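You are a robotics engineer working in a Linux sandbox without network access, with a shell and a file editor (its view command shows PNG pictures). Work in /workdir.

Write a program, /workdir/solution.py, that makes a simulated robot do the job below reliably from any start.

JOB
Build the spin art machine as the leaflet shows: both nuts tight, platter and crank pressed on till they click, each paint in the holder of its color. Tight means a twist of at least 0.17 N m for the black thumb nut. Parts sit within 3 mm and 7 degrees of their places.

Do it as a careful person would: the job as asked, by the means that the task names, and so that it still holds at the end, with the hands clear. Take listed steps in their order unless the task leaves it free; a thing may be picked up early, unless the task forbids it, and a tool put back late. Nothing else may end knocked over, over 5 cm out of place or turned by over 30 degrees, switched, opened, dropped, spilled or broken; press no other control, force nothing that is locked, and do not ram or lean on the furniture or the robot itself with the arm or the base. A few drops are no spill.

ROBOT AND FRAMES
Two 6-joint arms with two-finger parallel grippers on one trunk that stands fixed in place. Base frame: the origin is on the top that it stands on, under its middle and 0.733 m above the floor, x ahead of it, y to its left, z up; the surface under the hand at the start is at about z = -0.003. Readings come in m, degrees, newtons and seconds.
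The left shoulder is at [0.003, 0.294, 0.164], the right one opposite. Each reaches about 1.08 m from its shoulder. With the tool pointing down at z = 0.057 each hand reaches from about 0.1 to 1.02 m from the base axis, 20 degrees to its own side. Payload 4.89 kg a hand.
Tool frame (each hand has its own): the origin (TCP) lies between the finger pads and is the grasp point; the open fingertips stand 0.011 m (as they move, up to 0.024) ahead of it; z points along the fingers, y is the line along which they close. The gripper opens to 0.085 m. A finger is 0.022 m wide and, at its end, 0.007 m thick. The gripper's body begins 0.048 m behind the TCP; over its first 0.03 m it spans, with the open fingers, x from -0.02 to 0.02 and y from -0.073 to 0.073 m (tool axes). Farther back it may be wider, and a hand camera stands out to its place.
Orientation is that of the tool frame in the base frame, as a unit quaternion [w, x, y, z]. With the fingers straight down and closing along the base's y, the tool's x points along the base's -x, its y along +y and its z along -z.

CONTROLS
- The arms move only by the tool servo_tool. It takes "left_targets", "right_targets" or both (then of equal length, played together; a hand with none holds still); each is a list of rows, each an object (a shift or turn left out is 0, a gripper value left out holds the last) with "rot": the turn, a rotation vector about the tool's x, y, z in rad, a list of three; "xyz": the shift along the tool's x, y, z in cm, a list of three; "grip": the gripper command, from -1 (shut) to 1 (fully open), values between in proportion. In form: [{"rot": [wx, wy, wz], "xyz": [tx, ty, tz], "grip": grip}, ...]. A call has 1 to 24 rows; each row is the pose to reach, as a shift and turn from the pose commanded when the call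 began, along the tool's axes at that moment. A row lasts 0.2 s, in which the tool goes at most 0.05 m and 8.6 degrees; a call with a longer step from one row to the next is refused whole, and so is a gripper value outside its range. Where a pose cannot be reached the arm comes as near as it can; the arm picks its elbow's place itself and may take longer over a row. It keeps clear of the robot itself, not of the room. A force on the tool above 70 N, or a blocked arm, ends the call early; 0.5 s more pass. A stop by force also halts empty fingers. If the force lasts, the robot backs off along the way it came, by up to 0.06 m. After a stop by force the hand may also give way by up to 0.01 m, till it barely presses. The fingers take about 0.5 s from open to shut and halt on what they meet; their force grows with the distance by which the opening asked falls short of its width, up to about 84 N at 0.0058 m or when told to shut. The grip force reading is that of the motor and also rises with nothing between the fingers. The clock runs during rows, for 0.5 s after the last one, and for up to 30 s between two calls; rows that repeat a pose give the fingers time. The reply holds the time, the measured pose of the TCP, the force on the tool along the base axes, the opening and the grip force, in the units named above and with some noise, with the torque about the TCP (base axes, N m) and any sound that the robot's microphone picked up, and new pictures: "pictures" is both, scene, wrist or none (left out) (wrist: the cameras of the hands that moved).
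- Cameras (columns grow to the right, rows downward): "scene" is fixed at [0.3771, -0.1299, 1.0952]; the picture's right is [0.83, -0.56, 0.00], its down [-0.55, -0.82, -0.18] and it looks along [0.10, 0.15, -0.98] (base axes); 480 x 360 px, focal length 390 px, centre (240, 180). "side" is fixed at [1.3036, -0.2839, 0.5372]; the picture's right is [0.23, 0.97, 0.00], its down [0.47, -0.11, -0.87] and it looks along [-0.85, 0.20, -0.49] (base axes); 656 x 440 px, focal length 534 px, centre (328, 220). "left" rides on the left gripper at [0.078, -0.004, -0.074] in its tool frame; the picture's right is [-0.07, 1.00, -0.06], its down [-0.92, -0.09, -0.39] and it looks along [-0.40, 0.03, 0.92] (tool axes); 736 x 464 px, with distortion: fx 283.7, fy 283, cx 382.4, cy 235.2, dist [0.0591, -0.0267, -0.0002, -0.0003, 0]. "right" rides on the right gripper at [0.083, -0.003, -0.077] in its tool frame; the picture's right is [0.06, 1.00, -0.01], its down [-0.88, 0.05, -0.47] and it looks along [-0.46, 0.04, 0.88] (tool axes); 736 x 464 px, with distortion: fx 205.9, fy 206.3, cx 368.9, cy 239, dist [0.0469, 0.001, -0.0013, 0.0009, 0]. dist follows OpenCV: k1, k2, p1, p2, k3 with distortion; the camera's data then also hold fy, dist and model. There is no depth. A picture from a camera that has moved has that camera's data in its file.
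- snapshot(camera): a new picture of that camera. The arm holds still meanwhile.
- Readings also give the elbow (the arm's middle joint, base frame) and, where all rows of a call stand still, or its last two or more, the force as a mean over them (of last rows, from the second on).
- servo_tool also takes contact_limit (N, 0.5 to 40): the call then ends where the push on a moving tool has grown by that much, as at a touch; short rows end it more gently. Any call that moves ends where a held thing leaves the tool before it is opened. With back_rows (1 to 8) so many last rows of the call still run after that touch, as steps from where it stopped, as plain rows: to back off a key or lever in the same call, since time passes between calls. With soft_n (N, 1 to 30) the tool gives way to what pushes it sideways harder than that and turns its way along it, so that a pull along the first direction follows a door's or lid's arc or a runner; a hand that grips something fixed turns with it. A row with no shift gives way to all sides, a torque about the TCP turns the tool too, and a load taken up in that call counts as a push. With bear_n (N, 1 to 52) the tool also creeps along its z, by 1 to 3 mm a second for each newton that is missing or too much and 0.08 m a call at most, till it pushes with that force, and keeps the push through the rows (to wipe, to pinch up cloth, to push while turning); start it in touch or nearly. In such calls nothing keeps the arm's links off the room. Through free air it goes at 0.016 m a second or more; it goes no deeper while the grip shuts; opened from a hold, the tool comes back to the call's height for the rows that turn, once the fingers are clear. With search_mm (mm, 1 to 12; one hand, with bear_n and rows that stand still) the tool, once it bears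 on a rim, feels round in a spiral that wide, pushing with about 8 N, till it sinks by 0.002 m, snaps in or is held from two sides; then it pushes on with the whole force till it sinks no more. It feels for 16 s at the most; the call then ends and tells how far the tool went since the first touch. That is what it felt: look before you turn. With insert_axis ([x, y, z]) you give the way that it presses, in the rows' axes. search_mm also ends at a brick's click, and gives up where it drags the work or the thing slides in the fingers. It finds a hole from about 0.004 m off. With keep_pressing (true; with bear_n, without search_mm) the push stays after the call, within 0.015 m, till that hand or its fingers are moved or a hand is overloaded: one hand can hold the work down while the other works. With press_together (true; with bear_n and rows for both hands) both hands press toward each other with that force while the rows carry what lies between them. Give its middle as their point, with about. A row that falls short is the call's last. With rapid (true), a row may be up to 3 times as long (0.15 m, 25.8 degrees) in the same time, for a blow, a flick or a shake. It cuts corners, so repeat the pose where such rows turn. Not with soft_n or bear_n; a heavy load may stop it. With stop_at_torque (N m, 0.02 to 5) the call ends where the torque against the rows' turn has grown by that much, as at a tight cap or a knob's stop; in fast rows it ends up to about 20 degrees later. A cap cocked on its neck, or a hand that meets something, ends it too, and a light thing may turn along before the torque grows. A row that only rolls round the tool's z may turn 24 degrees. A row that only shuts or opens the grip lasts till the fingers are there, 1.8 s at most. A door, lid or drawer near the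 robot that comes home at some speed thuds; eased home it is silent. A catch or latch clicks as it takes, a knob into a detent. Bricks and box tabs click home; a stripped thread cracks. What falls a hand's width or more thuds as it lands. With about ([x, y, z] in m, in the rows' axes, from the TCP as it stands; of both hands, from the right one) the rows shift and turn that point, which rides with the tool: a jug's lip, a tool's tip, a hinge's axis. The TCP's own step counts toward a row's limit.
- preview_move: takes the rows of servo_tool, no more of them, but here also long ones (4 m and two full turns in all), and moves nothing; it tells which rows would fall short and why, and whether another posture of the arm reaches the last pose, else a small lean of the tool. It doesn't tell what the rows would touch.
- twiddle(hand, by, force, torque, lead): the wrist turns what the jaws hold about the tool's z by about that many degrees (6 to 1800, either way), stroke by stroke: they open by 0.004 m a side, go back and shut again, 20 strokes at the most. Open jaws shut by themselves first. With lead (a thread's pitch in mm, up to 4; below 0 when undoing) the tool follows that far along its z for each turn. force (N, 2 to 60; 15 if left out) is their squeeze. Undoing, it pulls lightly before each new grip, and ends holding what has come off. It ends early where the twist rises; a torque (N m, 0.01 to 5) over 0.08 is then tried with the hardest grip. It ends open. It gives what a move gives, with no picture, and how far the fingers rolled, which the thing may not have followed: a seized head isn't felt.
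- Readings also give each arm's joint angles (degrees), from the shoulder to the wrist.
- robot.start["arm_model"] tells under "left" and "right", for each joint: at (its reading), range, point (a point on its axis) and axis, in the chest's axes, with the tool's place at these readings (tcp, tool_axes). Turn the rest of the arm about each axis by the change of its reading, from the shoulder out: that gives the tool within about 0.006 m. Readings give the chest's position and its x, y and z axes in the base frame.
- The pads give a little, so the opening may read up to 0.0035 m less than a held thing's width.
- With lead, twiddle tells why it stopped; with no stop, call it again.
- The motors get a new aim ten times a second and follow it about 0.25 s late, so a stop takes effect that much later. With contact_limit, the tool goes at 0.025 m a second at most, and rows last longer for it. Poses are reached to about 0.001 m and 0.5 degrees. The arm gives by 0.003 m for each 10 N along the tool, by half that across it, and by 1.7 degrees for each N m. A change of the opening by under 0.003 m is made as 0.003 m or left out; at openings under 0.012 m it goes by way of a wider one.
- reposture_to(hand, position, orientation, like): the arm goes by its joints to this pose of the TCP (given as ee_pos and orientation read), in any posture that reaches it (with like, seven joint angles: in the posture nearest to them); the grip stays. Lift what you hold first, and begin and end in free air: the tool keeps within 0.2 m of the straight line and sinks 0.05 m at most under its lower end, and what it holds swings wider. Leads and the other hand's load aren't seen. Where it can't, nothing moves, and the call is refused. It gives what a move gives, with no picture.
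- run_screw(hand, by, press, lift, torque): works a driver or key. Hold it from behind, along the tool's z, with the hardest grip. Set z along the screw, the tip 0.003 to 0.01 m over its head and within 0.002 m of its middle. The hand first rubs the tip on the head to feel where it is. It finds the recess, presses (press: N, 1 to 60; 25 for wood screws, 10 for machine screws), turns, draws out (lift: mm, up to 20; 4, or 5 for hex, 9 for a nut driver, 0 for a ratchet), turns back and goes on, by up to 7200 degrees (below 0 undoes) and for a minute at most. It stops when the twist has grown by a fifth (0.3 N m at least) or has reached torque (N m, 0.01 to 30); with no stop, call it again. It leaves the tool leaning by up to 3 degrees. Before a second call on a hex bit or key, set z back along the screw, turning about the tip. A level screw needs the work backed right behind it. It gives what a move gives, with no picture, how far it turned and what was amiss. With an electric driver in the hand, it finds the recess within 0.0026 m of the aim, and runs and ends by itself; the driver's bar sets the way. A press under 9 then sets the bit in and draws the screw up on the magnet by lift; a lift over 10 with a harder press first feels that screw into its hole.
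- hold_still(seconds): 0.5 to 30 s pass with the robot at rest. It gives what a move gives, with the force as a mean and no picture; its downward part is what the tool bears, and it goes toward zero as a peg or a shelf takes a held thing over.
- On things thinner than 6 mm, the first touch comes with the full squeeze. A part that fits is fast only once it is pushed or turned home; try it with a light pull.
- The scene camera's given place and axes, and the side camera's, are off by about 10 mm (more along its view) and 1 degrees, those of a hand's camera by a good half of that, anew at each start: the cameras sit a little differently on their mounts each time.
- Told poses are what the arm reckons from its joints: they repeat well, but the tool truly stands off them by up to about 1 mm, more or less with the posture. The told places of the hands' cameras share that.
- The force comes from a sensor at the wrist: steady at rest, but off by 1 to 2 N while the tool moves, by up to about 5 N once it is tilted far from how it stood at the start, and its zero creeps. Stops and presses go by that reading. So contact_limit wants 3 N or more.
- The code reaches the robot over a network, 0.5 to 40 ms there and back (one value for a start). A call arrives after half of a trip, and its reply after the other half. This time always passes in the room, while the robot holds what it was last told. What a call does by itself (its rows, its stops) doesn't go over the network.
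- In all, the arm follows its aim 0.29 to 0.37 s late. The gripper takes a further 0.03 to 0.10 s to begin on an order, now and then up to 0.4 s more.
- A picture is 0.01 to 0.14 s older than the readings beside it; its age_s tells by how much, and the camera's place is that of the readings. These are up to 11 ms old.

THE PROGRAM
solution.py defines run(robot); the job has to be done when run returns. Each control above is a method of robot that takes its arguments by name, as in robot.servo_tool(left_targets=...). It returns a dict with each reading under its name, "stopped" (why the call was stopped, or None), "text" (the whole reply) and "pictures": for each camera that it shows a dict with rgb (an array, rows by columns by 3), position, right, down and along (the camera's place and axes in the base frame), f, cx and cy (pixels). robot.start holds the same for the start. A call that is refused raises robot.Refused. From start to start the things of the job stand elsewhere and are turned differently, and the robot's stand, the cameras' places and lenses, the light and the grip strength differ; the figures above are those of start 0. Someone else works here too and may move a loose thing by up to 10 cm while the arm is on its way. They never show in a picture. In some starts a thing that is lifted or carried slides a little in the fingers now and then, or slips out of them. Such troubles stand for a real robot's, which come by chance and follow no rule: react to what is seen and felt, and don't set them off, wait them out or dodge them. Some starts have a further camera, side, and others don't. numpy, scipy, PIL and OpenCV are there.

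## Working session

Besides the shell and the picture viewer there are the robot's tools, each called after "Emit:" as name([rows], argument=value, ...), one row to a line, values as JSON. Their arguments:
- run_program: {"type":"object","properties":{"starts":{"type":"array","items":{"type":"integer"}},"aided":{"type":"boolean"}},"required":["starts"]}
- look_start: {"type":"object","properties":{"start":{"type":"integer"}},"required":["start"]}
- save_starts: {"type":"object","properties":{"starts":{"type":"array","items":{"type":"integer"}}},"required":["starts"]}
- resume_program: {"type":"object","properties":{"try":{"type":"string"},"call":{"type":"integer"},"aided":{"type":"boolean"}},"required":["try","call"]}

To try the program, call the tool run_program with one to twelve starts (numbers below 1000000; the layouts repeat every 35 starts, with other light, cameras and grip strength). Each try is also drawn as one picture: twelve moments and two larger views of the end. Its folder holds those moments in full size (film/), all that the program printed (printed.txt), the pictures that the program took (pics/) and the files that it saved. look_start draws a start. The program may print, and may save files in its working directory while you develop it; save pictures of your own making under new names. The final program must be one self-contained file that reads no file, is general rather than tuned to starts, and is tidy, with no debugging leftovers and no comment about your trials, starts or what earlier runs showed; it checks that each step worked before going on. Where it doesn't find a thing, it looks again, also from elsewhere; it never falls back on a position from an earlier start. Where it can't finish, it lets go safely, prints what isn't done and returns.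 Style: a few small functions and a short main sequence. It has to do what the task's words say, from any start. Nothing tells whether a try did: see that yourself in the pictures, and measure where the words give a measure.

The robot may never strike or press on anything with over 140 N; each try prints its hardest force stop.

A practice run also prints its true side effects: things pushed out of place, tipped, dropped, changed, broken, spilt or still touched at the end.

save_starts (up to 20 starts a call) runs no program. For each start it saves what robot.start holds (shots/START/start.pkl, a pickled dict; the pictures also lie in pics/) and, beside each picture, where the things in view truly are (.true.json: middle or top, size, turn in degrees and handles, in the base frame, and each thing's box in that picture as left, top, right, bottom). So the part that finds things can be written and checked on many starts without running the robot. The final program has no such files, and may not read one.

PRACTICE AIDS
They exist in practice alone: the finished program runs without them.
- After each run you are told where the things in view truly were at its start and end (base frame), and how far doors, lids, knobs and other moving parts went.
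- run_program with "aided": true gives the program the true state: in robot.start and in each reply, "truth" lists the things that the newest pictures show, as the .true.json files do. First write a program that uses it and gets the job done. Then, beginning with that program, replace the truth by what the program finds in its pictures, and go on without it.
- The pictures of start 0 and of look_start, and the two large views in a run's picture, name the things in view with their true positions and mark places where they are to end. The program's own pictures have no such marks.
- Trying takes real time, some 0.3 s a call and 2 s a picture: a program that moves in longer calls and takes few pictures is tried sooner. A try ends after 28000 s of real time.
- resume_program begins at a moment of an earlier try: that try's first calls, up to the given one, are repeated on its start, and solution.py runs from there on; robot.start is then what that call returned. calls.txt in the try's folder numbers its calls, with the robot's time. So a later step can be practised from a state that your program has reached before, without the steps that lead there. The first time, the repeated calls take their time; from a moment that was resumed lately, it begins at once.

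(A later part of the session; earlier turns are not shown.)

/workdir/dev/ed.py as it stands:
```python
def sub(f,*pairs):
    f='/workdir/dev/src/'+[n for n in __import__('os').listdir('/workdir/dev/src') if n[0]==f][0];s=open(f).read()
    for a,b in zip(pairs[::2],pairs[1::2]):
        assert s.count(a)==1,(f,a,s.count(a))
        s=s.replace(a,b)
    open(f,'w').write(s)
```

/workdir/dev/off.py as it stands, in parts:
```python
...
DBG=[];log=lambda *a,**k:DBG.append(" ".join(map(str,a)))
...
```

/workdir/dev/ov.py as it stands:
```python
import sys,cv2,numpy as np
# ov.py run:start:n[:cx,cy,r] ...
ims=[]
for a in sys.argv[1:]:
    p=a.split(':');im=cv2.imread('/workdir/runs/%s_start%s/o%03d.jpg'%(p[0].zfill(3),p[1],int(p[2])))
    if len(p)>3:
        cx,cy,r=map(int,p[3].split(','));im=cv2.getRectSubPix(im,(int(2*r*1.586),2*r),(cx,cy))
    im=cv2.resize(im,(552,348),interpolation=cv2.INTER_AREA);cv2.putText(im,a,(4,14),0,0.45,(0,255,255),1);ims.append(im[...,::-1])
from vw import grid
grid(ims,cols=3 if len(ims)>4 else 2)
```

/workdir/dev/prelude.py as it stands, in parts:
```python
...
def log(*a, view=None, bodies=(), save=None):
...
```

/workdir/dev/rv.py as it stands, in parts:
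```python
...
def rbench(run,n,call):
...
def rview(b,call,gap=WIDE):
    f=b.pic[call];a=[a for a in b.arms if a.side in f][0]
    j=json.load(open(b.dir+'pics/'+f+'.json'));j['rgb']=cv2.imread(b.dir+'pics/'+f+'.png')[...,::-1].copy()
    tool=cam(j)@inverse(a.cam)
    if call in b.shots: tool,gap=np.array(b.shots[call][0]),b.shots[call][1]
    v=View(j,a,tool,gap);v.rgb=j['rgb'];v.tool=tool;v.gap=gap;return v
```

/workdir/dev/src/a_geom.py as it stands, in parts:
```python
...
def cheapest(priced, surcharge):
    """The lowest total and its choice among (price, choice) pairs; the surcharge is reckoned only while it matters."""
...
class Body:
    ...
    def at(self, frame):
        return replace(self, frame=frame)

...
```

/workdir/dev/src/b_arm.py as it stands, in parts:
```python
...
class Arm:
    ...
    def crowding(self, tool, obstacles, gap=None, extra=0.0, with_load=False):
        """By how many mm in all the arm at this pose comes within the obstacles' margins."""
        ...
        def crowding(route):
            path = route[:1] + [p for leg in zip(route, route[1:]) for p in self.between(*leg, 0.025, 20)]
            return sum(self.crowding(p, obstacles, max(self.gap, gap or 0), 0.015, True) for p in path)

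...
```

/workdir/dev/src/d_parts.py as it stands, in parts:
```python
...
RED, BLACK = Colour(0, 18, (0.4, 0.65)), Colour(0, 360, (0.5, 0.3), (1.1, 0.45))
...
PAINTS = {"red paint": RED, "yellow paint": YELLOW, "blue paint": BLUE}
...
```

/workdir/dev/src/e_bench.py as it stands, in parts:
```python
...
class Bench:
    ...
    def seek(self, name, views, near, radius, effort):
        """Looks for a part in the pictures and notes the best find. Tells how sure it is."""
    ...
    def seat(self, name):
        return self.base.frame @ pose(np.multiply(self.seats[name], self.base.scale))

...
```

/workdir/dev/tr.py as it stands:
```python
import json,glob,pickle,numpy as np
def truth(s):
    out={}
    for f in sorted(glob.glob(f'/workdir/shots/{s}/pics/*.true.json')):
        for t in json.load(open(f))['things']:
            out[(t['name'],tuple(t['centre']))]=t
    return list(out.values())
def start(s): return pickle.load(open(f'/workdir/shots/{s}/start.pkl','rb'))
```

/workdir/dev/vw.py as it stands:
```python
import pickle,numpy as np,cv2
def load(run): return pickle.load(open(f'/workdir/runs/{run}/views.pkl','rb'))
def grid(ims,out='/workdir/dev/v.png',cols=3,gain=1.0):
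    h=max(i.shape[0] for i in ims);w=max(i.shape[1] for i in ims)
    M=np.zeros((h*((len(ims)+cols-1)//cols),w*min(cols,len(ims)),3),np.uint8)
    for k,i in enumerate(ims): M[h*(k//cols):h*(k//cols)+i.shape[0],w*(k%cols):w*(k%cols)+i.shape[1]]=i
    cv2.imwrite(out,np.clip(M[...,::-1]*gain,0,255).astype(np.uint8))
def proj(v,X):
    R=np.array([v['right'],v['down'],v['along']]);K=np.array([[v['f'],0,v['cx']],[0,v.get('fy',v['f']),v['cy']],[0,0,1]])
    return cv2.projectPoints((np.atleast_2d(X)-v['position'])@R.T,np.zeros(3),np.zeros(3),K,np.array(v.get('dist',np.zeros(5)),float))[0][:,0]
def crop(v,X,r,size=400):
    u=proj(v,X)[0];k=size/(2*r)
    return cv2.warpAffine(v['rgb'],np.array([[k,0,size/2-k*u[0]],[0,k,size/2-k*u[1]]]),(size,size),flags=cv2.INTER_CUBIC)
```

```bash
cd /workdir/runs; sed -n 203,250p 019_start128/log.txt | cut -c1-170; grep -n "confirm" 019_start128/log.txt | head
```

```text
 254  442 ===== bridge
 254  442 inspect [0.646 0.032 0.003] left cost 7 dist 0.23 [-0. -0. -1.]
 262  457   seek bridge [0.644 0.134] 0.81 (array([0.6472, 0.0314, 0.0072]), 0)
 262  457 grasp bridge at [0.6472 0.0314 0.0024] tilt 0 left cost 9.3 pitch 0 tooltilt 0 gripz 2 crowd 0.0 leaf 0
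 265  466   before grasp 0.89 [ 0.3 -0.1  0. ] [o027]
 266  470   short by -0.2 None
 267  471   gap 36.5 of 36.7 36.4 [-0.3 -0.1  0.3]
 268  473         T gear bridge (0.648, 0.031, 0.037) 0 91.0
 269  474         T gear bridge (0.647, 0.031, 0.112) 0 91.0
 270  479         T gear bridge (0.474, 0.026, 0.111) 1 -81.0
 271  480         T gear bridge (0.467, 0.029, 0.111) 0 -89.0
 271  480 DROP bridge [0.466 0.028 0.098] height 96 in base [ 0.  0. 84.]
 272  482         T gear bridge (0.47, 0.027, 0.07) 42 -89.0
 272  482 TROUBLE something slipped out of the left hand
 274  485 inspect [0.466 0.028 0.053] left cost 6 dist 0.23 [-0. -0. -1.]
 279  490   base moved [-1.9  0.1  0.4] 0.02 deg sup 0.60 [o028]
 279  490   confirm 0.24 [2.6 0.3 3.2] [o029]
 279  490 inspect [0.466 0.028 0.048] left cost 6 dist 0.23 [-0. -0. -1.]
 286  498   seek bridge [0.46 0.09] 0.15 (array([ 0.4753, -0.0292, -0.006 ]), 25)
 286  498   seek bridge [ 0.468 -0.082] 0.15 (array([ 0.4753, -0.0292, -0.006 ]), 25)
 286  498 inspect [0.531 0.015 0.003] left cost 6 dist 0.30 [-0. -0. -1.]
 295  509 inspect [ 0.537 -0.285  0.003] right cost 5 dist 0.30 [-0. -0. -1.]
 305  524 inspect [0.525 0.315 0.003] left cost 5 dist 0.30 [-0. -0. -1.]
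 316  541   seek bridge [0.46 0.09] 0.14 (array([ 0.4683, -0.0171,  0.0007]), 18)
 316  541   seek bridge [ 0.46  -0.062] 0.14 (array([ 0.4683, -0.0171,  0.0007]), 18)
 316  541   seek bridge [ 0.408 -0.494] 0.20 (array([ 0.2315, -0.6188, -0.0099]), 11)
 316  541   seek bridge [0.764 0.394] 0.20 (array([ 0.2315, -0.6188, -0.0099]), 11)
 316  541   seek bridge [0.76  0.442] 0.20 (array([ 0.2315, -0.6188, -0.0099]), 11)
 316  541   seek bridge [ 0.84 -0.35] 0.20 (array([ 0.2315, -0.6188, -0.0099]), 11)
 316  541   seek bridge [ 0.9   -0.202] 0.20 (array([ 0.2315, -0.6188, -0.0099]), 11)
 316  541   seek splash guard [0.432 0.314] 0.72 (array([0.4463, 0.296 , 0.0169]), 0)
 316  541   seek platter [0.692 0.378] 0.75 (array([0.6845, 0.3869, 0.0145]), 0)
 316  541    up 0.35 any 0.57 t93
 316  541   seek crank [ 0.708 -0.118] 0.57 (array([ 0.7123, -0.1306,  0.0123]), 93)
 316  541    up 0.46 any 0.49 t3
 316  541   seek red paint [0.604 0.382] 0.46 (array([0.6037, 0.38  , 0.0313]), 0)
 316  541    up 0.01 any 0.05 t92
 316  541   seek red paint [ 0.896 -0.394] 0.46 (array([0.6037, 0.38  , 0.0313]), 0)
 316  541    up 0.00 any 0.09 t93
 316  541   seek red paint [0.872 0.45 ] 0.46 (array([0.6037, 0.38  , 0.0313]), 0)
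 316  541    up 0.00 any 0.03 t94
 316  541   seek red paint [ 0.88  -0.242] 0.46 (array([0.6037, 0.38  , 0.0313]), 0)
 316  541    up 0.08 any 0.04 t94
 316  541   seek red paint [ 0.916 -0.346] 0.46 (array([0.6037, 0.38  , 0.0313]), 0)
 316  541    up 0.01 any 0.08 t93
 316  541   seek red paint [0.88  0.346] 0.46 (array([0.6037, 0.38  , 0.0313]), 0)
 316  541    up 0.00 any 0.02 t21
 316  541   seek red paint [0.904 0.114] 0.46 (array([0.6037, 0.38  , 0.0313]), 0)
99: 115  201   confirm 0.47 [-0.1 -0.1 -2. ] [o007]
117: 139  252   confirm 0.01 [-0.2 -1.6 -2.4] [o010]
142: 177  314   confirm 0.57 [-0.3 -0.   0.1] [o017]
202: 254  442   confirm 0.66 [-0.4 -0.1  0.3] [o026]
219: 279  490   confirm 0.24 [2.6 0.3 3.2] [o029]
1673:1400 3977   confirm 0.62 [-0.1 -1.2  2. ] [o134]
```

```bash
cd /workdir/runs; grep -A14 "DROP bridge" 019_start116/log.txt | cut -c1-170; echo; grep -A12 "DROP bridge" 019_start136/log.txt | cut -c1-170; echo; grep -B14 -A4 "DROP crank" 019_start130/log.txt | cut -c1-170; echo; for d in 01[3-7]_*; do echo $d $(awk '/=====/{n=$4" "$5} /slipped|no longer|has slid/{printf "[%s] ", n}' $d/log.txt); done | grep "\["
```

```text
 216  421 DROP bridge [ 0.576 -0.017  0.1  ] height 91 in base [ -5. -67.  76.]
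 217  422         T gear bridge (0.612, -0.019, 0.028) 53 85.0
 217  422 TROUBLE something slipped out of the left hand
 219  426 inspect [ 0.542 -0.012  0.01 ] right cost 6 dist 0.24 [-0. -0. -1.]
 227  441   seek bridge [ 0.504 -0.058] 0.16 (array([ 0.6022, -0.0114,  0.02  ]), 35)
 227  441   seek bridge [0.62 0.09] 0.23 (array([ 0.6107, -0.0142,  0.016 ]), 27)
 227  441   seek bridge [ 0.6   -0.138] 0.23 (array([ 0.6107, -0.0142,  0.016 ]), 27)
 227  441 inspect [ 0.613 -0.003  0.01 ] right cost 7 dist 0.30 [-0. -0. -1.]
 236  454 inspect [ 0.588 -0.302  0.01 ] right cost 5 dist 0.30 [-0. -0. -1.]
 245  465 inspect [0.638 0.296 0.01 ] left cost 6 dist 0.30 [-0. -0. -1.]
 255  482   seek bridge [ 0.504 -0.062] 0.24 (array([ 0.609 , -0.0219,  0.0084]), 20)
 255  482   seek bridge [0.62 0.09] 0.87 (array([ 0.6124, -0.019 ,  0.0272]), 53)
 255  482   seek splash guard [0.496 0.262] 0.80 (array([0.5131, 0.247 , 0.025 ]), 0)
 255  482    up 0.10 any 0.65 t13
 255  482   seek platter [0.66  0.414] 0.65 (array([0.6551, 0.4261, 0.0141]), 13)

 203  358 DROP bridge [0.499 0.034 0.113] height 105 in base [-1. -8. 98.]
 204  364         T purple gear (0.488, 0.084, 0.05) 0 -29.0
 204  364         T gear bridge (0.507, 0.033, 0.063) 11 -70.0
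 204  364 TROUBLE something slipped out of the left hand
 206  367 inspect [0.491 0.035 0.057] left cost 6 dist 0.22 [-0. -0. -1.]
 211  373   base moved [-0.1 -0.9  0.1] 0.07 deg sup 0.57 [o022]
 211  373   confirm 0.17 [-1.1  0.4 -2.8] [o023]
 211  373 inspect [0.491 0.035 0.052] left cost 6 dist 0.23 [-0. -0. -1.]
 218  380   seek bridge [ 0.496 -0.01 ] 0.10 (array([0.5061, 0.0575, 0.014 ]), 15)
 218  380   seek bridge [0.468 0.15 ] 0.11 (array([0.5035, 0.0685, 0.012 ]), 21)
 218  380 inspect [ 0.55  -0.007  0.008] right cost 6 dist 0.30 [-0. -0. -1.]
 229  401 inspect [ 0.572 -0.306  0.008] right cost 5 dist 0.30 [-0. -0. -1.]
 238  412 inspect [0.528 0.292 0.008] left cost 5 dist 0.30 [-0. -0. -1.]

 458 1172   base moved [-0.   0.8 -0.2] 0.36 deg sup 0.57 [o067]
 458 1172   confirm 0.65 [-0.4 -0.9  1.4] [o068]
 458 1172 ===== crank
 458 1172 inspect [ 0.672 -0.347  0.011] right cost 6 dist 0.11 [-0. -0. -1.]
 466 1187    up 0.25 any 0.63 t90
 466 1187   seek crank [ 0.656 -0.346] 0.63 (array([ 0.6732, -0.3466,  0.0194]), 90)
 466 1187 grasp crank at [ 0.6929 -0.3531  0.0195] tilt 90 right cost 17.2 pitch 54 tooltilt 36 gripz 10 crowd 0.0 leaf 0
 469 1198   before grasp 0.65 [ 0.3 -0.3  0. ] [o069]
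 470 1201   short by -0.2 None
 471 1202   gap 15.6 of 15.2 88.9 [0.5 1.3 1.3]
 472 1204         T red crank (0.673, -0.341, 0.049) 90 -163.0
 472 1204 set down crank [ 0.711 -0.174  0.011] cost 1.5 tilt 0 tooltilt 54
 473 1213         T red crank (0.675, -0.342, 0.548) 90 -163.0
 474 1216         T red crank (0.37, -0.397, 0.528) 54 -116.0
 474 1216 DROP crank [ 0.478 -0.361  0.519] height 508 in base [-432.   79.  499.]
 475 1218     heard thud
 475 1218         T red crank (0.391, -0.751, -0.531) 84 -17.0
 475 1218 TROUBLE something slipped out of the right hand
 476 1219     heard thud

013_start12 [second nut]
013_start14 [crank ] [red paint]
013_start15 [bridge ] [bridge ] [bridge ]
013_start2 [bridge ] [crank ] [blue paint]
013_start22 [first nut]
013_start4 [bridge ] [crank ] [red paint] [yellow paint]
014_start40 [second nut] [second nut] [second nut]
014_start43 [first nut] [yellow paint]
014_start58 [orange gear] [bridge ] [crank ] [crank ]
014_start65 [purple gear]
015_start56 [crank ]
015_start59 [crank ] [crank ]
016_start49 [purple gear] [purple gear] [first nut] [yellow paint]
016_start95 [splash guard]
017_start118 [crank ] [red paint]
017_start124 [green gear] [second nut] [platter ] [red paint] [red paint]
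017_start137 [second nut] [yellow paint]
```

```bash
cd /workdir/dev; cat reh.py rh off.py ed.py; head -5 ../runs/019_start130/calls.txt; sed -n 470,476p ../runs/019_start130/calls.txt | cut -c1-300
```

```text
# kinematic rehearsal: python reh.py layouts [v]
exec(open('off.py').read())
import os,inspect as insp,traceback
def state(n):
    for d in sorted(glob.glob('/workdir/runs/*_start*'),reverse=True):
        if int(d.split('start')[1])%35==n:
            f=sorted(glob.glob(d+'/state*.txt'),key=lambda f:int(f.split('state')[1][:-4]))
            if f:
                st=eval(open(f[0]).read())
                if len(st['loose'])>=11: return st
    if os.path.exists('cal/bench%d.pkl'%n):
        base,board,leaf,loose,_=pickle.load(open('cal/bench%d.pkl'%n,'rb'));pk=lambda o:(o.frame,o.scale)
        return dict(base=pk(base),board=pk(board),leaflet=pk(leaf),loose={k:pk(v) for k,v in loose.items()})
def why(self,tool):
    ahead, inward, link = self.directions(tool[:3, 3], tool[:3, 2])
    wrist, offset = tool[:3, 3] - HAND_LENGTH * tool[:3, 2] - self.hub, SIDE_OFFSET * inward
    end = wrist - WRIST_LINK * link - offset
    span = norm(end)
    return 'span %.3f wr %.2f in %.2f roll %.0f at %s'%(span,norm(wrist[:2]),inward@tool[:3,2],self.roll(tool),tool[:3,3].round(2))
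class Fake:
    class Refused(Exception): pass
    def __init__(s,n): s.start=tr.start(n);s.q=dict(s.start,stopped=None,text='');s.t=0;s.notes=[];s.B=None
    def put(s,side,p): s.q[side+'_ee_pos']=p[:3,3].copy();s.q[side+'_orientation']=np.roll(Rotation.from_matrix(p[:3,:3]).as_quat(),1)
    def servo_tool(s,**k):
        side=[x for x in('left','right') if x+'_targets' in k][0];a=[a for a in s.B.arms if a.side==side][0];t0=a.tool;rows=k[side+'_targets'];s.t+=.2*len(rows)+.5
        fs=[f.function for f in insp.stack(0)][2:];fs=[f for f in fs if f not in('follow','move','persist','assemble','run','<module>','place','go','send','<lambda>','rehearse')]
        if 'grip' in rows[-1]:
            g=(rows[-1]['grip']+1)/2*WIDE;f=0
            if fs[:2]==['set_gap','pick']: g=[x for x in insp.stack(0) if x.function=='pick'][0].frame.f_locals['width'];f=50
            if fs[:2]==['set_gap','slide_leaflet']: g,f=.003,50
            s.q[side+'_finger_gap'],s.q[side+'_gripper_force']=g,f
        o=[x for x in s.B.arms if x is not a][0];ol=o.links(o.tool)[0];W={}
        for r in rows[::-1][::2][::-1]:
            p=t0@nudge(np.r_[np.array(r.get('xyz',[0,0,0]))/100,r.get('rot',[0,0,0])]);L,strain=a.links(p)
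            if strain>.015: W['REACH']=why(a,p)
            H=hand_model(p,a.gap).points(14);Pn=np.r_[L,H];R=np.r_[LINK_RADII-.004*(np.arange(96)<16),np.zeros(len(H))]
            for b in s.B.things()+s.B.ground()+[Body('trunk',TRUNK),hand_model(o.tool,o.gap)]:
                if b.name=='leaflet' and fs[0] in('slide_leaflet','release','set_gap') and 'slide_leaflet' in fs: continue
                if b.name not in('leaflet','trunk','hand') and 'travel' not in fs and 'spin' not in fs: d=b.distance(L)-LINK_RADII
                elif not replace(b,margin=.008).intrusion(Pn,R): continue
                else: d=b.distance(Pn)-R
                if d.min()<(.006 if b.name in('leaflet','trunk','hand') else .001): W[b.name]=min(W.get(b.name,(9,0)),(round(d.min()/MM),int(min(6,d.argmin()//16))))
            if ol is not None:
                d=(norm(Pn[::3,None]-ol[::2],axis=2)-R[::3,None]-LINK_RADII[::2]).min()
                if d<.015: W['arm']=min(W.get('arm',(99,0)),(round(d/MM),0))
        if W: s.notes.append('%s %s %s %s'%(s.step,side[0],'<'.join(fs),W))
        s.put(side,p);s.q['stopped']='touch' if fs[0]=='hold_base' and 'contact_limit' in k else None;s.q['heard']='snap' if 'bear_n' in k else None
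        return dict(s.q)
    def twiddle(s,**k): s.t+=150;return dict(s.q,stopped='torque asked')
class V0:
    def __init__(s,a): s.arm=a
Arm.look=lambda a:V0(a);fit=lambda b,*a,**k:b;presence=lambda *a:1;check_load=lambda v:None;Bench.track_base=lambda b,v:True
V0.without=lambda s,b:s
def _seek(b,name,*a): b.loose[name]=b.true
_loc=Bench.locate
def locate(b,name):
    o=b.loose.get(name) or Body(name,PARTS[name].shape,pose(b.board.point(300,0)),b.base.scale);b.loose[name]=o
    if 3<tilt(o.frame)<31 and b.moved.get(name): o=levelled(o);o=o.at(shift(z=b.board.position[2]-o.position[2])@o.frame)
    b.true=o;b.moved[name]=1;return _loc(b,name)
Bench.moved={};Bench.seek=_seek;Bench.locate=locate;Bench.find_leaflet=lambda b,v:b.choose_rests()
_touch=touch
def touch(b,a,t): _touch(b,a,t);return BRIDGE_TOP+NUT[0].z1
def rehearse(n,verbose):
    global hook,log,scan,fit_base,support,print
    st=state(n)
    if not st: return
    F=Fake(n);Bench.moved={};F.step='survey';out=[];t0=time.time()
    def log(*a,**k):
        l=' '.join(map(str,a))
        if l.startswith('====='): F.step=a[1].replace(' ','')[:7]
        c=__import__('re').search(r'cost (-?[\d.]+|inf)',l);lim=dict(inspect=32,grasp=36,set=26,slide=0,sweep=0,make=0,reach=22,hold=8).get(l.split()[0],99)
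        if c and (float(c[1])>lim or verbose) or 'TROUBLE' in l: F.notes.append(F.step+' '+l)
    def know(B):
        B.look_from_above()
        for k in 'base','board','leaflet': setattr(B,k,replace(getattr(B,k),frame=np.array(st[k][0]),scale=st[k][1]))
        B.choose_rests();B.leaflet_home=B.leaflet
        for a in B.arms: B.calibrate(a,[])
        B.look_over_ends(B.base.point(y=-20)+0.04*unit(B.base.position))
        B.loose={m:Body(m,PARTS[m].shape,np.array(v[0]),v[1]) for m,v in st['loose'].items()}
    def hook(r,B,todo):
        F.B=B;B.leaflet=replace(B.leaflet,frame=np.array(st['leaflet'][0]));B.base=B.base.at(np.array(st['base'][0]));know(B)
    fit_base=lambda b,*a:b;support=lambda *a:1;import builtins;print=lambda *a:out.append(a[0])
    try: run(F)
    except Exception: out.append(traceback.format_exc()[-300:])
    print=builtins.print;print('##',n,out[-1],'%.0f s robot, %.0f cpu'%(F.t,time.time()-t0));seen=set()
    for l in F.notes:
        if l[:25] not in seen or verbose: seen.add(l[:25]);print('  ',' '.join(l.replace("'",'').split())[:200],flush=True)
    sys.stdout.flush()
if __name__=='__main__':
    for n in eval(sys.argv[1]): rehearse(n,len(sys.argv)>2)
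export OMP_NUM_THREADS=1 OPENBLAS_NUM_THREADS=1
python reh.py "list($1)[0::2]" $2 > o0 2>&1 &
python reh.py "list($1)[1::2]" $2 > o1 2>&1; wait; cat o0 o1
import glob,time,pickle,sys
from vw import load,grid
import tr
DBG=[];log=lambda *a,**k:DBG.append(" ".join(map(str,a)))
for f in sorted(glob.glob('/workdir/dev/src/*.py')): exec(compile(open(f).read(),f,'exec'))
RUNS={int(r.split('start')[1]):r.split('/')[-1] for r in glob.glob('/workdir/runs/009_*')+glob.glob('/workdir/runs/010_*')}
def data(n):
    class R: start=tr.start(n)
    D,T=load(RUNS[n]);arms={s:Arm(R,s) for s in('left','right')};V=[]
    try:
        for s,m in pickle.load(open('/workdir/dev/cal/%d.pkl'%n,'rb'))['mount'].items(): arms[s].mount=m*USECAL
    except FileNotFoundError: pass
    for d in D:
        if d['side']!='scene':
            v=View(d,arms[d['side']],d['tool'],d['gap']);v.tag=d['tag'];v.rgb=d['rgb'];v.tool=d['tool'];V.append(v)
    return V,T,arms
USECAL=1
def draw(v,bodies,at=None,r=None,size=300,gain=1.4):
    if at is None: k=1;o=np.zeros(2);sz=(736,464)
    else:
        r=r*v.focal[0]/norm(v.eye-at);k=size/2/r;o=size/2-k*v.project(np.array(at));sz=(size,size)
    im=cv2.warpAffine(np.clip(v.rgb*gain,0,255).astype('u1'),np.array([[k,0,o[0]],[0,k,o[1]]]),sz,flags=cv2.INTER_CUBIC)
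    for b in bodies:
        W=b.to_world(b.edges(v.eye)[0]);W=W[~b.hides(W,v.eye)]
        for u in v.project(W)*k+o: cv2.circle(im,(int(u[0]*4),int(u[1]*4)),4,(255,0,255) if 'purple' not in b.name and 'red' not in b.name else (0,255,0),-1,shift=2)
    return im
def setup(n):
    V,T,arms=data(n);C=pickle.load(open('/workdir/dev/cal/%d.pkl'%n,'rb'));g=lambda k:[t for t in T if k in t['name']][0]
    base=Body('base',BASE,*C['base']['left']);z=base.point(z=-15.7)[2]
    board=Body('board',BOARD,pose([*g('board')['centre'][:2],z])@turn(Z,g('board')['yaw']))
    for a in arms.values():
        pts=board.to_world(at_height(np.random.RandomState(0).uniform(-1,1,(400,2))*(400,150),0))
        a.grey=np.median(np.concatenate([sample(v.image,v.project(pts))[v.without([base]).shows(pts)] for v in V if v.arm is a and v.tag in('high','survey')]),0)
    return V,T,arms,base,board,C
def sub(f,*pairs):
    f='/workdir/dev/src/'+[n for n in __import__('os').listdir('/workdir/dev/src') if n[0]==f][0];s=open(f).read()
    for a,b in zip(pairs[::2],pairs[1::2]):
        assert s.count(a)==1,(f,a,s.count(a))
        s=s.replace(a,b)
    open(f,'w').write(s)
1 1.7 s servo_tool
2 3.7 s servo_tool
3 5.3 s servo_tool
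4 8.6 s servo_tool
5 10.8 s servo_tool
470 1200.6 s servo_tool
471 1201.8 s servo_tool
472 1203.7 s servo_tool
473 1213.1 s servo_tool
474 1216.0 s servo_tool
475 1217.8 s servo_tool
476 1219.0 s servo_tool
```

```bash
cd /workdir/dev; python - <<'E'
from ed import sub
sub('b','''        rise, *across = cheapest(routes, crowding)[1]
''','''        rise, *across = cheapest(routes, crowding)[1]
        if self.load and rise[2, 3] > 0.17: log('route cost 100 z %.2f' % rise[2, 3], len(across), [round(crowding(r)) for p, r in routes[::2]])  #D
''')
E
timeout 570 bash rh "[25,0,2,5,9,12,13,19,20,21,28,30,32,33]" | grep "##\|route"
```

```text
## 25 The spin art machine is built. 1102 s robot, 44 cpu
   platter route cost 100 z 0.17 1 [470, 328, 200, 64, 0, 0, 0, 0, 0, 0, 0, 0, 0, 0, 0, 0, 23, 2940, 9245, 19476, 34612]
   yellowp route cost 100 z 0.18 1 [588, 469, 198, 15, 0, 0, 0, 0, 0, 0, 0, 0, 0, 0, 0, 0, 0, 12, 1974, 6739]
## 2 The spin art machine is built. 1124 s robot, 46 cpu
   bridge route cost 100 z 0.21 1 [636, 482, 358, 220, 82, 22, 0, 0, 0, 0, 0, 0, 0, 768, 6088, 15853, 28101, 43472, 61144, 81372, 102107]
## 9 The spin art machine is built. 1138 s robot, 64 cpu
   yellowp route cost 100 z 0.18 1 [490, 396, 165, 8, 0, 0, 0, 0, 0, 0, 0, 0, 0, 0, 0, 0, 0, 946, 3850, 8963]
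## 13 The spin art machine is built. 1132 s robot, 53 cpu
   bridge route cost 100 z 0.19 1 [361, 216, 138, 62, 11, 0, 0, 0, 0, 0, 0, 0, 0, 0, 0, 0, 0, 0, 0, 49, 17369]
## 20 The spin art machine is built. 1255 s robot, 99 cpu
## 28 The spin art machine is built. 1086 s robot, 39 cpu
## 32 The spin art machine is built. 1253 s robot, 105 cpu
   orangeg route cost 100 z 0.28 1 [104, 97, 72, 53, 51, 49, 49, 48, 48, 48, 48, 48, 47, 47, 47, 47, 47, 48, 48, 50, 51]
   firstnu route cost 100 z 0.36 1 [64, 64, 63, 59, 54, 51, 49, 46, 45, 44, 42, 42, 41, 41, 42, 42, 43, 44, 45, 47, 48]
   bluepai route cost 100 z 0.33 1 [104, 90, 71, 59, 50, 42, 37, 33, 30, 28, 27, 28, 29, 31, 36, 44, 756, 8040, 23747, 48138, 82986]
## 0 The spin art machine is built. 1188 s robot, 84 cpu
   platter route cost 100 z 0.17 1 [149, 125, 93, 21, 0, 0, 0, 0, 0, 0, 0, 0, 0, 0, 0, 0, 0, 0, 0, 0, 715]
   redpain route cost 100 z 0.18 1 [742, 627, 216, 18, 0, 0, 0, 0, 62, 224, 265, 266, 779, 2284, 5709, 10848, 18493, 28069, 40158, 55664]
   yellowp route cost 100 z 0.18 1 [607, 454, 198, 14, 0, 0, 0, 0, 0, 0, 0, 0, 0, 0, 0, 0, 0, 0, 0, 0]
## 5 The spin art machine is built. 1099 s robot, 74 cpu
## 12 The spin art machine is built. 1053 s robot, 42 cpu
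## 19 The spin art machine is built. 1114 s robot, 76 cpu
   yellowp route cost 100 z 0.18 1 [660, 550, 194, 5, 0, 0, 32, 96, 146, 373, 521, 530, 530, 530, 530, 530, 559, 1289, 4512, 11264, 21603]
## 21 The spin art machine is built. 1076 s robot, 40 cpu
## 30 The spin art machine is built. 1151 s robot, 70 cpu
   platter route cost 100 z 0.17 1 [420, 297, 158, 39, 0, 14, 938, 1806, 3708, 5757, 9267, 13635, 19114, 25610, 34163, 44509, 57518, 72497, 90118, 111443, 135717]
   yellowp route cost 100 z 0.18 1 [627, 548, 198, 5, 0, 0, 0, 0, 0, 0, 0, 0, 0, 0, 0, 0, 895, 3955, 9872, 18479]
## 33 The spin art machine is built. 1062 s robot, 32 cpu
```

```bash
cd /workdir/runs; for n in 132 139 152; do echo == $n; grep -B3 "has moved\|met something" 019_start$n/log.txt | grep -v " T \|^--\|seek\| up " | cut -c1-170 | head -24; done
```

```text
== 132
 551 1228 grasp first nut at [ 0.5984 -0.2882  0.0052] tilt 0 right cost 9.7 pitch 0 tooltilt 0 gripz 2.5 crowd 0.0 leaf 0
 553 1240   before grasp 0.00 [-0. -0.  0.] [o030]
 553 1240 TROUBLE the first nut has moved
1205 2804 grasp blue paint at [ 0.5588 -0.0617  0.0419] tilt 107 right cost 66.1 pitch -110 tooltilt 29 gripz 18 crowd 4.0 leaf 0
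1209 2820   before grasp 0.32 [-0.7 -0.4  0. ] [o131]
1210 2823   short by 12.8 stopped in row 10 (right hand): the force on the tool changed by as much as was asked; the commanded pose now lies on the row's line, as far alo
1210 2823 TROUBLE the fingers met something on their way to the blue paint
1231 2852 grasp blue paint at [ 0.5587 -0.0617  0.0416] tilt 107 right cost 66.8 pitch 110 tooltilt 29 gripz 18 crowd 4.1 leaf 0
1234 2863   before grasp 0.16 [-1.4  1.   0. ] [o134]
1234 2863 TROUBLE the blue paint has moved
1255 2891 grasp blue paint at [ 0.5593 -0.0617  0.0416] tilt 106 right cost 64.4 pitch 110 tooltilt 29 gripz 18 crowd 3.8 leaf 0
1259 2906   before grasp 0.20 [-1.9  0.9  0. ] [o137]
1259 2906 TROUBLE the blue paint has moved
1280 2934 grasp blue paint at [ 0.5594 -0.0618  0.0419] tilt 107 right cost 63.4 pitch 110 tooltilt 29 gripz 18 crowd 3.7 leaf 0
1284 2949   before grasp 0.17 [-1.5  0.3  0. ] [o140]
1284 2949 TROUBLE the blue paint has moved
1305 2978 grasp blue paint at [ 0.5586 -0.0617  0.0417] tilt 107 right cost 67.2 pitch 110 tooltilt 28 gripz 18 crowd 4.1 leaf 0
1309 2993   before grasp 0.11 [-1.3  0.   0. ] [o143]
1309 2993 TROUBLE the blue paint has moved
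1330 3022 grasp blue paint at [ 0.5588 -0.0616  0.042 ] tilt 108 right cost 66.3 pitch 110 tooltilt 28 gripz 18 crowd 4.0 leaf 0
1334 3038   before grasp 0.16 [-1.4  0.8  0. ] [o146]
1334 3038 TROUBLE the blue paint has moved
1355 3067 grasp blue paint at [ 0.5596 -0.0617  0.0415] tilt 107 right cost 67.1 pitch 110 tooltilt 29 gripz 18 crowd 4.1 leaf 0
1359 3083   before grasp 0.15 [-1.7 -0.3  0. ] [o149]
== 139
 663 1482 grasp second nut at [0.4206 0.0985 0.0164] tilt 95 left cost 122.6 pitch -110 tooltilt 15 gripz 2.5 crowd 11.5 leaf 0
 665 1504   before grasp 0.15 [ 0.8 -0.3  0. ] [o051]
 665 1504 TROUBLE the second nut has moved
 814 1797 grasp second nut at [0.4207 0.0898 0.016 ] tilt 94 left cost 47.5 pitch 75 tooltilt 19 gripz 2.5 crowd 3.3 leaf 0
 816 1827   before grasp 0.04 [-0.2  0.7  0. ] [o052]
 816 1827 TROUBLE the second nut has moved
 899 1984 grasp second nut at [0.4207 0.0959 0.016 ] tilt 94 left cost 101.3 pitch 110 tooltilt 16 gripz 2.5 crowd 9.0 leaf 0
 902 2010   before grasp 0.24 [0.4 0.  0. ] [o053]
 902 2010 TROUBLE the second nut has moved
 979 2152 grasp second nut at [0.4206 0.0952 0.016 ] tilt 94 left cost 95.0 pitch -110 tooltilt 16 gripz 2.5 crowd 8.2 leaf 0
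 981 2176   before grasp 0.06 [ 0.4 -0.2  0. ] [o054]
 981 2176 TROUBLE the second nut has moved
1206 2629 grasp second nut at [0.4205 0.0934 0.0162] tilt 94 left cost 78.6 pitch -110 tooltilt 16 gripz 2.5 crowd 6.3 leaf 0
1208 2656   before grasp 0.09 [-1.3 -0.1  0. ] [o055]
1208 2656 TROUBLE the second nut has moved
1357 2942 grasp second nut at [0.4207 0.0936 0.0167] tilt 94 left cost 74.3 pitch 75 tooltilt 19 gripz 2.5 crowd 5.9 leaf 0
1359 2972   before grasp 0.06 [-0.4  0.2  0. ] [o056]
1359 2972 TROUBLE the second nut has moved
== 152
 821 1842   short by 24.4 stopped in row 7 (right hand): the force on the tool changed by as much as was asked; the commanded pose now lies on the row's line, as far alon
 821 1842 TROUBLE the fingers met something on their way to the yellow paint
 842 1871 grasp yellow paint at [ 0.577  -0.0368  0.0419] tilt 111 right cost 413.6 pitch 135 tooltilt 27 gripz 18 crowd 16.7 leaf 0
 846 1885   before grasp 0.56 [0.1 0.3 0. ] [o096]
 847 1887   short by 25.0 stopped in row 7 (right hand): the force on the tool changed by as much as was asked; the commanded pose now lies on the row's line, as far alon
 847 1887 TROUBLE the fingers met something on their way to the yellow paint
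 873 1933   short by 24.7 stopped in row 7 (right hand): the force on the tool changed by as much as was asked; the commanded pose now lies on the row's line, as far alon
 873 1933 TROUBLE the fingers met something on their way to the yellow paint
 894 1963 grasp yellow paint at [ 0.577  -0.0371  0.0421] tilt 111 right cost 409.8 pitch 135 tooltilt 27 gripz 18 crowd 16.3 leaf 0
 898 1978   before grasp 0.56 [ 0.3 -0.1  0. ] [o102]
 899 1980   short by 24.6 stopped in row 7 (right hand): the force on the tool changed by as much as was asked; the commanded pose now lies on the row's line, as far alon
 899 1980 TROUBLE the fingers met something on their way to the yellow paint
 920 2010 grasp yellow paint at [ 0.5773 -0.0372  0.0416] tilt 110 right cost 416.6 pitch 135 tooltilt 28 gripz 18 crowd 16.3 leaf 0
 924 2025   before grasp 0.58 [0.1 0.2 0. ] [o105]
 925 2027   short by 25.4 stopped in row 6 (right hand): the force on the tool changed by as much as was asked; the commanded pose now lies on the row's line, as far alon
 925 2027 TROUBLE the fingers met something on their way to the yellow paint
 950 2072   before grasp 0.55 [ 0.1 -0.   0. ] [o108]
 951 2074   short by 24.3 stopped in row 7 (right hand): the force on the tool changed by as much as was asked; the commanded pose now lies on the row's line, as far alon
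 951 2074 TROUBLE the fingers met something on their way to the yellow paint
 972 2104 grasp yellow paint at [ 0.577  -0.0371  0.0417] tilt 111 right cost 432.9 pitch 135 tooltilt 27 gripz 18 crowd 16.3 leaf 0
 976 2118   before grasp 0.55 [0.3 0.1 0. ] [o111]
 977 2120   short by 25.2 stopped in row 7 (right hand): the force on the tool changed by as much as was asked; the commanded pose now lies on the row's line, as far alon
 977 2120 TROUBLE the fingers met something on their way to the yellow paint
1002 2164   before grasp 0.54 [0.4 0.1 0. ] [o114]
```

```bash
cd /workdir/dev; python ov.py 19:132:131 19:132:134 19:139:51 19:139:52 19:152:96 19:132:30
```

```text
(no output)
```

View /workdir/dev/v.png

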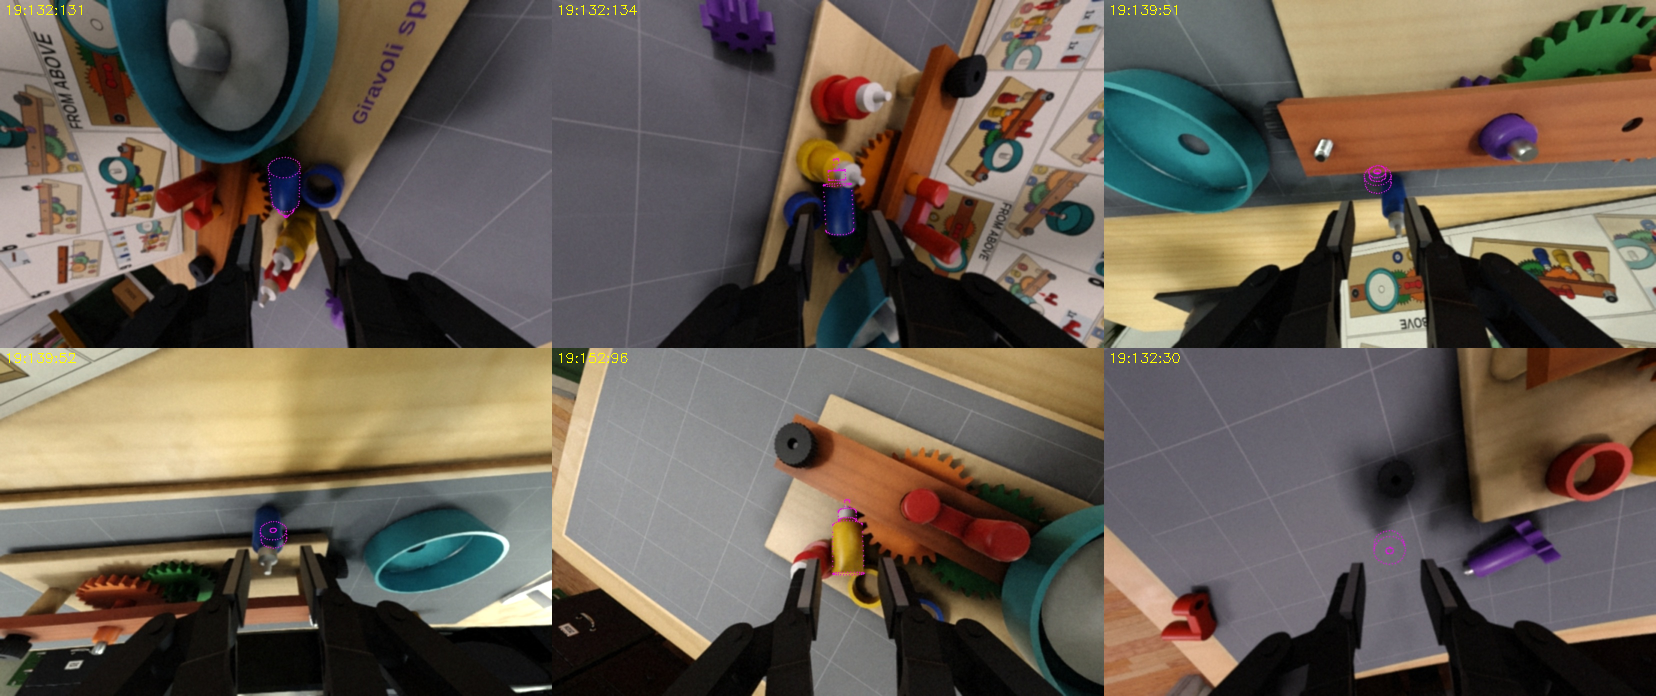

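```bash
cd /workdir/runs; for n in 126 130; do echo == $n; awk '/===== blue paint/{f=1} f{print}' 019_start$n/log.txt | grep -v " T [^b]\| T black\| up " | cut -c1-170 | head -52; done
```

```text
== 126
 610 1415 ===== blue paint
 610 1415 inspect [0.764 0.072 0.005] left cost 8 dist 0.11 [-0. -0. -1.]
 617 1424   seek blue paint [0.756 0.074] 0.67 (array([0.7653, 0.0726, 0.0021]), 88)
 617 1424 grasp blue paint at [0.7376 0.0746 0.0014] tilt 88 left cost 32.7 pitch 110 tooltilt 22 gripz 18 crowd 0.0 leaf 0
 619 1430   before grasp 0.62 [-0.2  0.4  0. ] [o093]
 620 1434   short by 0.0 None
 621 1435   gap 22.5 of 22.6 20.9 [-0.9 -0.7  0.7]
 622 1437         T blue paint dropper (0.765, 0.071, 0.033) 90 84.0
 622 1437 set down blue paint [ 0.419 -0.31   0.016] cost 33.1 tilt 90 tooltilt 20
 622 1437 DROP blue paint [ 0.419 -0.31   0.041] height 36 in base [-304.   19.   23.]
 623 1444         T blue paint dropper (0.49, -0.269, 0.016) 90 116.0
 623 1444 TROUBLE something slipped out of the left hand
 625 1448 inspect [ 0.441 -0.3    0.005] right cost 4 dist 0.11 [-0. -0. -1.]
 634 1466   seek blue paint [ 0.48  -0.274] 0.65 (array([ 0.4881, -0.2724,  0.0149]), 88)
 634 1466 inspect [ 0.488 -0.272  0.005] right cost 5 dist 0.12 [-0. -0. -1.]
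 641 1477   seek blue paint [ 0.48  -0.274] 0.66 (array([ 0.488 , -0.2722,  0.0148]), 88)
 641 1477 grasp blue paint at [ 0.4643 -0.2805  0.014 ] tilt 88 right cost 9.6 pitch -35 tooltilt 53 gripz 18 crowd 0.0 leaf 0
 643 1484   before grasp 0.64 [-0.  -0.3  0. ] [o094]
 644 1488   short by 0.6 None
 645 1489         T blue paint dropper (0.49, -0.268, 0.016) 90 116.0
 645 1489   gap 22.5 of 22.6 14.2 [ 1.8 -1.2  0.1]
 646 1491         T blue paint dropper (0.49, -0.268, 0.045) 90 116.0
 647 1493         T blue paint dropper (0.49, -0.269, 0.146) 90 116.0
 648 1497         T blue paint dropper (0.535, -0.043, 0.147) 3 165.0
 649 1499         T blue paint dropper (0.536, -0.043, 0.084) 3 165.0
 650 1499   base moved [-0.4 -0.3  0.2] 0.24 deg sup 0.74 [o095]
 650 1499   load 0.42 gap 22.5 13.6 [o096]
 650 1499   slid? 0.55 [ 0.8 -0.1  1.1] aside 1.3 tip 6.1
 651 1501         T blue paint dropper (0.535, -0.044, 0.071) 3 165.0
 652 1501   load 0.37 gap 22.5 13.2 [o097]
 652 1501   slid? 0.41 [ 2.6  1.2 -0.7] aside 2.3 tip 7.5
 652 1501   base moved [-0.  -0.2  0.3] 0.10 deg sup 0.75 [o098]
 653 1503         T blue paint dropper (0.536, -0.044, 0.068) 3 165.0
 654 1505         T blue paint dropper (0.536, -0.044, 0.061) 5 165.0
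 654 1505   lowered to 13.8 [0.9 0.  2.3] off [ 0.4 -0.6]
 655 1519         T blue paint dropper (0.534, -0.04, 0.061) 14 169.0
 655 1519   felt to 7.2 stopped in row 2 (right hand): it sank and bears again, or is held from two sides; the commanded pose is now the measured one off [-1.4  2.6]
 656 1520         T blue paint dropper (0.534, -0.04, 0.06) 14 169.0
 656 1520   lowered to 6.9 [1.8 0.2 2.8] off [-1.   2.9]
 657 1528         T blue paint dropper (0.535, -0.036, 0.054) 20 167.0
 657 1528   felt to -0.8 stopped in row 2 (right hand): it sank and bears again, or is held from two sides; the commanded pose is now the measured one off [0.2 7. ]
 658 1530   lowered to -0.8 [ 0.4 -0.4  5. ] off [0.2 7. ]
 660 1533 inspect [ 0.535 -0.043  0.048] right cost 6 dist 0.13 [-0. -0. -1.]
 666 1541   base moved [-0.2  0.1 -0.4] 0.08 deg sup 0.68 [o099]
 666 1541   confirm 0.23 [-0.9  0.1 -1. ] [o100]
 666 1541 TROUBLE the blue paint is not on its seat
 666 1541 inspect [ 0.535 -0.043  0.048] right cost 6 dist 0.13 [-0. -0. -1.]
 671 1546   base moved [-0.1 -0.2 -0.1] 0.02 deg sup 0.70 [o101]
 671 1546   confirm 0.24 [-1.2 -0.  -1.7] [o102]
 671 1546 inspect [ 0.535 -0.043  0.019] right cost 6 dist 0.11 [-0. -0. -1.]
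 678 1554   seek blue paint [ 0.56  -0.026] 0.17 (array([ 0.54  , -0.0312,  0.0534]), 12)
 678 1554   seek blue paint [ 0.524 -0.022] 0.17 (array([ 0.54  , -0.0312,  0.0534]), 12)
== 130
1028 2213 ===== blue paint
1028 2213 inspect [0.602 0.413 0.011] left cost 5 dist 0.11 [-0. -0. -1.]
1036 2228   seek blue paint [0.6   0.414] 0.53 (array([0.6019, 0.4131, 0.0409]), 0)
1036 2228 grasp blue paint at [0.6019 0.4131 0.0114] tilt 0 left cost 6.4 pitch 0 tooltilt 0 gripz 18 crowd 0.0 leaf 0
1039 2239   before grasp 0.47 [0.3 0.1 0. ] [o096]
1040 2242   short by -0.0 None
1041 2243   gap 23.6 of 23.4 16.9 [-0.2  1.5  0.8]
1042 2245         T blue paint dropper (0.602, 0.413, 0.07) 0 61.0
1043 2246         T blue paint dropper (0.602, 0.413, 0.095) 0 61.0
1043 2246 DROP blue paint [0.597 0.063 0.066] height 55 in base [-10. -72.  41.]
1044 2252         T blue paint dropper (0.598, 0.054, 0.063) 22 -102.0
1044 2252 TROUBLE something slipped out of the left hand
1046 2255 inspect [0.597 0.063 0.055] left cost 6 dist 0.13 [-0. -0. -1.]
1051 2260   base moved [-0.1  0.2  0.6] 0.16 deg sup 0.57 [o097]
1051 2260   confirm 0.21 [-1.   0.1  0.4] [o098]
1051 2260 inspect [0.597 0.063 0.026] left cost 6 dist 0.11 [-0. -0. -1.]
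1058 2268   seek blue paint [0.624 0.046] 0.15 (array([0.6032, 0.0506, 0.045 ]), 158)
1058 2268   seek blue paint [0.6   0.038] 0.15 (array([0.6032, 0.0506, 0.045 ]), 158)
1058 2268 inspect [0.575 0.082 0.011] left cost 6 dist 0.30 [-0. -0. -1.]
1067 2288 inspect [ 0.597 -0.217  0.011] right cost 6 dist 0.30 [-0. -0. -1.]
1077 2304 inspect [0.554 0.381 0.011] left cost 5 dist 0.30 [-0. -0. -1.]
1088 2322   seek crank [0.524 0.19 ] 0.01 (array([0.5084, 0.1996, 0.0572]), 0)
1088 2322   seek crank [ 0.56  -0.522] 0.01 (array([0.5084, 0.1996, 0.0572]), 0)
1088 2322   seek crank [ 0.528 -0.05 ] 0.01 (array([0.5084, 0.1996, 0.0572]), 0)
1088 2322 inspect [0.615 0.106 0.011] left cost 6 dist 0.30 [-0. -0. -1.]
1097 2334 inspect [ 0.636 -0.193  0.011] right cost 6 dist 0.30 [-0. -0. -1.]
1108 2353 inspect [0.593 0.405 0.011] left cost 5 dist 0.30 [-0. -0. -1.]
1119 2371   seek crank [ 0.516 -0.514] 0.00 (array([ 0.5143, -0.5089,  0.016 ]), 20)
1119 2371   seek crank [0.528 0.19 ] 0.02 (array([0.5198, 0.18  , 0.1039]), 8)
1119 2371   seek crank [ 0.532 -0.05 ] 0.02 (array([0.5198, 0.18  , 0.1039]), 8)
1119 2371   seek crank [ 0.584 -0.506] 0.02 (array([0.5198, 0.18  , 0.1039]), 8)
1119 2371   seek crank [ 0.976 -0.15 ] 0.02 (array([0.5198, 0.18  , 0.1039]), 8)
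1119 2371   seek blue paint [0.6   0.038] 0.00 None
1119 2371 inspect [0.6   0.099 0.011] left cost 6 dist 0.30 [-0. -0. -1.]
1128 2386 inspect [ 0.622 -0.2    0.011] right cost 6 dist 0.30 [-0. -0. -1.]
1138 2402 inspect [0.579 0.398 0.011] left cost 5 dist 0.30 [-0. -0. -1.]
1148 2417   seek crank [0.528 0.19 ] 0.00 (array([0.5348, 0.187 , 0.0912]), 91)
1148 2417   seek crank [ 0.532 -0.05 ] 0.00 (array([0.5348, 0.187 , 0.0912]), 91)
1148 2417   seek crank [ 0.964 -0.146] 0.00 (array([0.5348, 0.187 , 0.0912]), 91)
1148 2417   seek crank [ 0.576 -0.51 ] 0.00 (array([0.5348, 0.187 , 0.0912]), 91)
1148 2417   seek blue paint [0.6   0.034] 0.00 None
1148 2417 inspect [0.568 0.056 0.011] left cost 6 dist 0.30 [-0. -0. -1.]
1157 2432 inspect [ 0.589 -0.243  0.011] right cost 6 dist 0.30 [-0. -0. -1.]
1168 2450 inspect [0.546 0.356 0.011] left cost 5 dist 0.30 [-0. -0. -1.]
1179 2467   seek crank [ 0.948 -0.19 ] 0.00 (array([ 0.9468, -0.208 ,  0.019 ]), 86)
1179 2467   seek crank [0.524 0.19 ] 0.01 (array([0.5027, 0.2031, 0.0349]), 165)
1179 2467   seek crank [ 0.528 -0.054] 0.01 (array([0.5027, 0.2031, 0.0349]), 165)
1179 2467   seek crank [ 0.964 -0.302] 0.01 (array([0.5027, 0.2031, 0.0349]), 165)
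1179 2467 inspect [0.573 0.089 0.011] left cost 6 dist 0.30 [-0. -0. -1.]
1188 2481 inspect [ 0.594 -0.21   0.011] right cost 6 dist 0.30 [-0. -0. -1.]
1198 2496 inspect [0.551 0.389 0.011] left cost 5 dist 0.30 [-0. -0. -1.]
1208 2512   seek crank [0.524 0.19 ] 0.01 (array([0.5325, 0.1759, 0.078 ]), 91)
```

```bash
cd /workdir/dev; python - <<'E'
from ed import sub
sub('b','''            routes += [(10 * z, [rise, drop]), (10 * z + 30, [rise, self.rest, drop])]
''','''            price = z * (200 if self.load else 10)
            routes += [(price, [rise, drop]), (price + (80 if self.load else 30), [rise, self.rest, drop])]
''','rise[2, 3] > 0.17','rise[2, 3] > 0.2')
sub('e','''                   for paint in PAINTS if part.colour in (PAINTS[paint], BLACK)]
''','''                   for paint in PAINTS if part.colour is BLACK or (paint == name and not effort)]
''')
E
cat > t37.py <<'E'
from rv import *
if sys.argv[1]=='0':
  for n,c in (126,678),(130,1058):
    name='blue paint';b=rbench(19,n,c);b.base=b.base.at(np.array(b.shots[c][3]));b.loose.pop(name,None);DBG.clear()
    V=[rview(b,k) for k in sorted(b.pic) if k<=c][-3:]
    b.seek(name,V,b.seat(name)[:3,3],0.15,1);print(n,c,DBG)
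# empty holders
for d in sorted(glob.glob('/workdir/runs/017_start*'))[int(sys.argv[1])::2]:
    run,n=17,int(d.split('start')[1]);name=None
    for l in open(d+'/log.txt'):
        if '=====' in l: name=l.split('===== ')[1].strip()
        if ' confirm ' in l and name=='red paint':
            c=int(l.split()[0]);b=rbench(run,n,c+20);b.base=b.base.at(np.array(b.shots[c][3]))
            V=[rview(b,k) for k in [k for k in sorted(b.pic) if k<=c][-2:]]
            print(n,['%.2f'%b.seek(m,V,b.seat(m)[:3,3],0.04,1) for m in('yellow paint','blue paint')],flush=True);break
E
export OMP_NUM_THREADS=1; (python t37.py 0 > o0 2>&1 & python t37.py 1 > o1 2>&1; wait); cat o0 o1
```

```text
126 678 ['   up 0.25 any 0.59 t22', '  seek blue paint [ 0.536 -0.042] 0.59 (array([ 0.5358, -0.0397,  0.0529]), 22)']
130 1058 ['   up 0.19 any 0.52 t22', '  seek blue paint [0.596 0.062] 0.52 (array([0.5971, 0.0582, 0.0615]), 22)']
105 ['0.22', '0.22']
107 ['0.19', '0.21']
110 ['0.19', '0.21']
135 ['0.17', '0.22']
138 ['0.21', '0.17']
106 ['0.24', '0.23']
108 ['0.33', '0.27']
114 ['0.26', '0.19']
137 ['0.31', '0.21']
```

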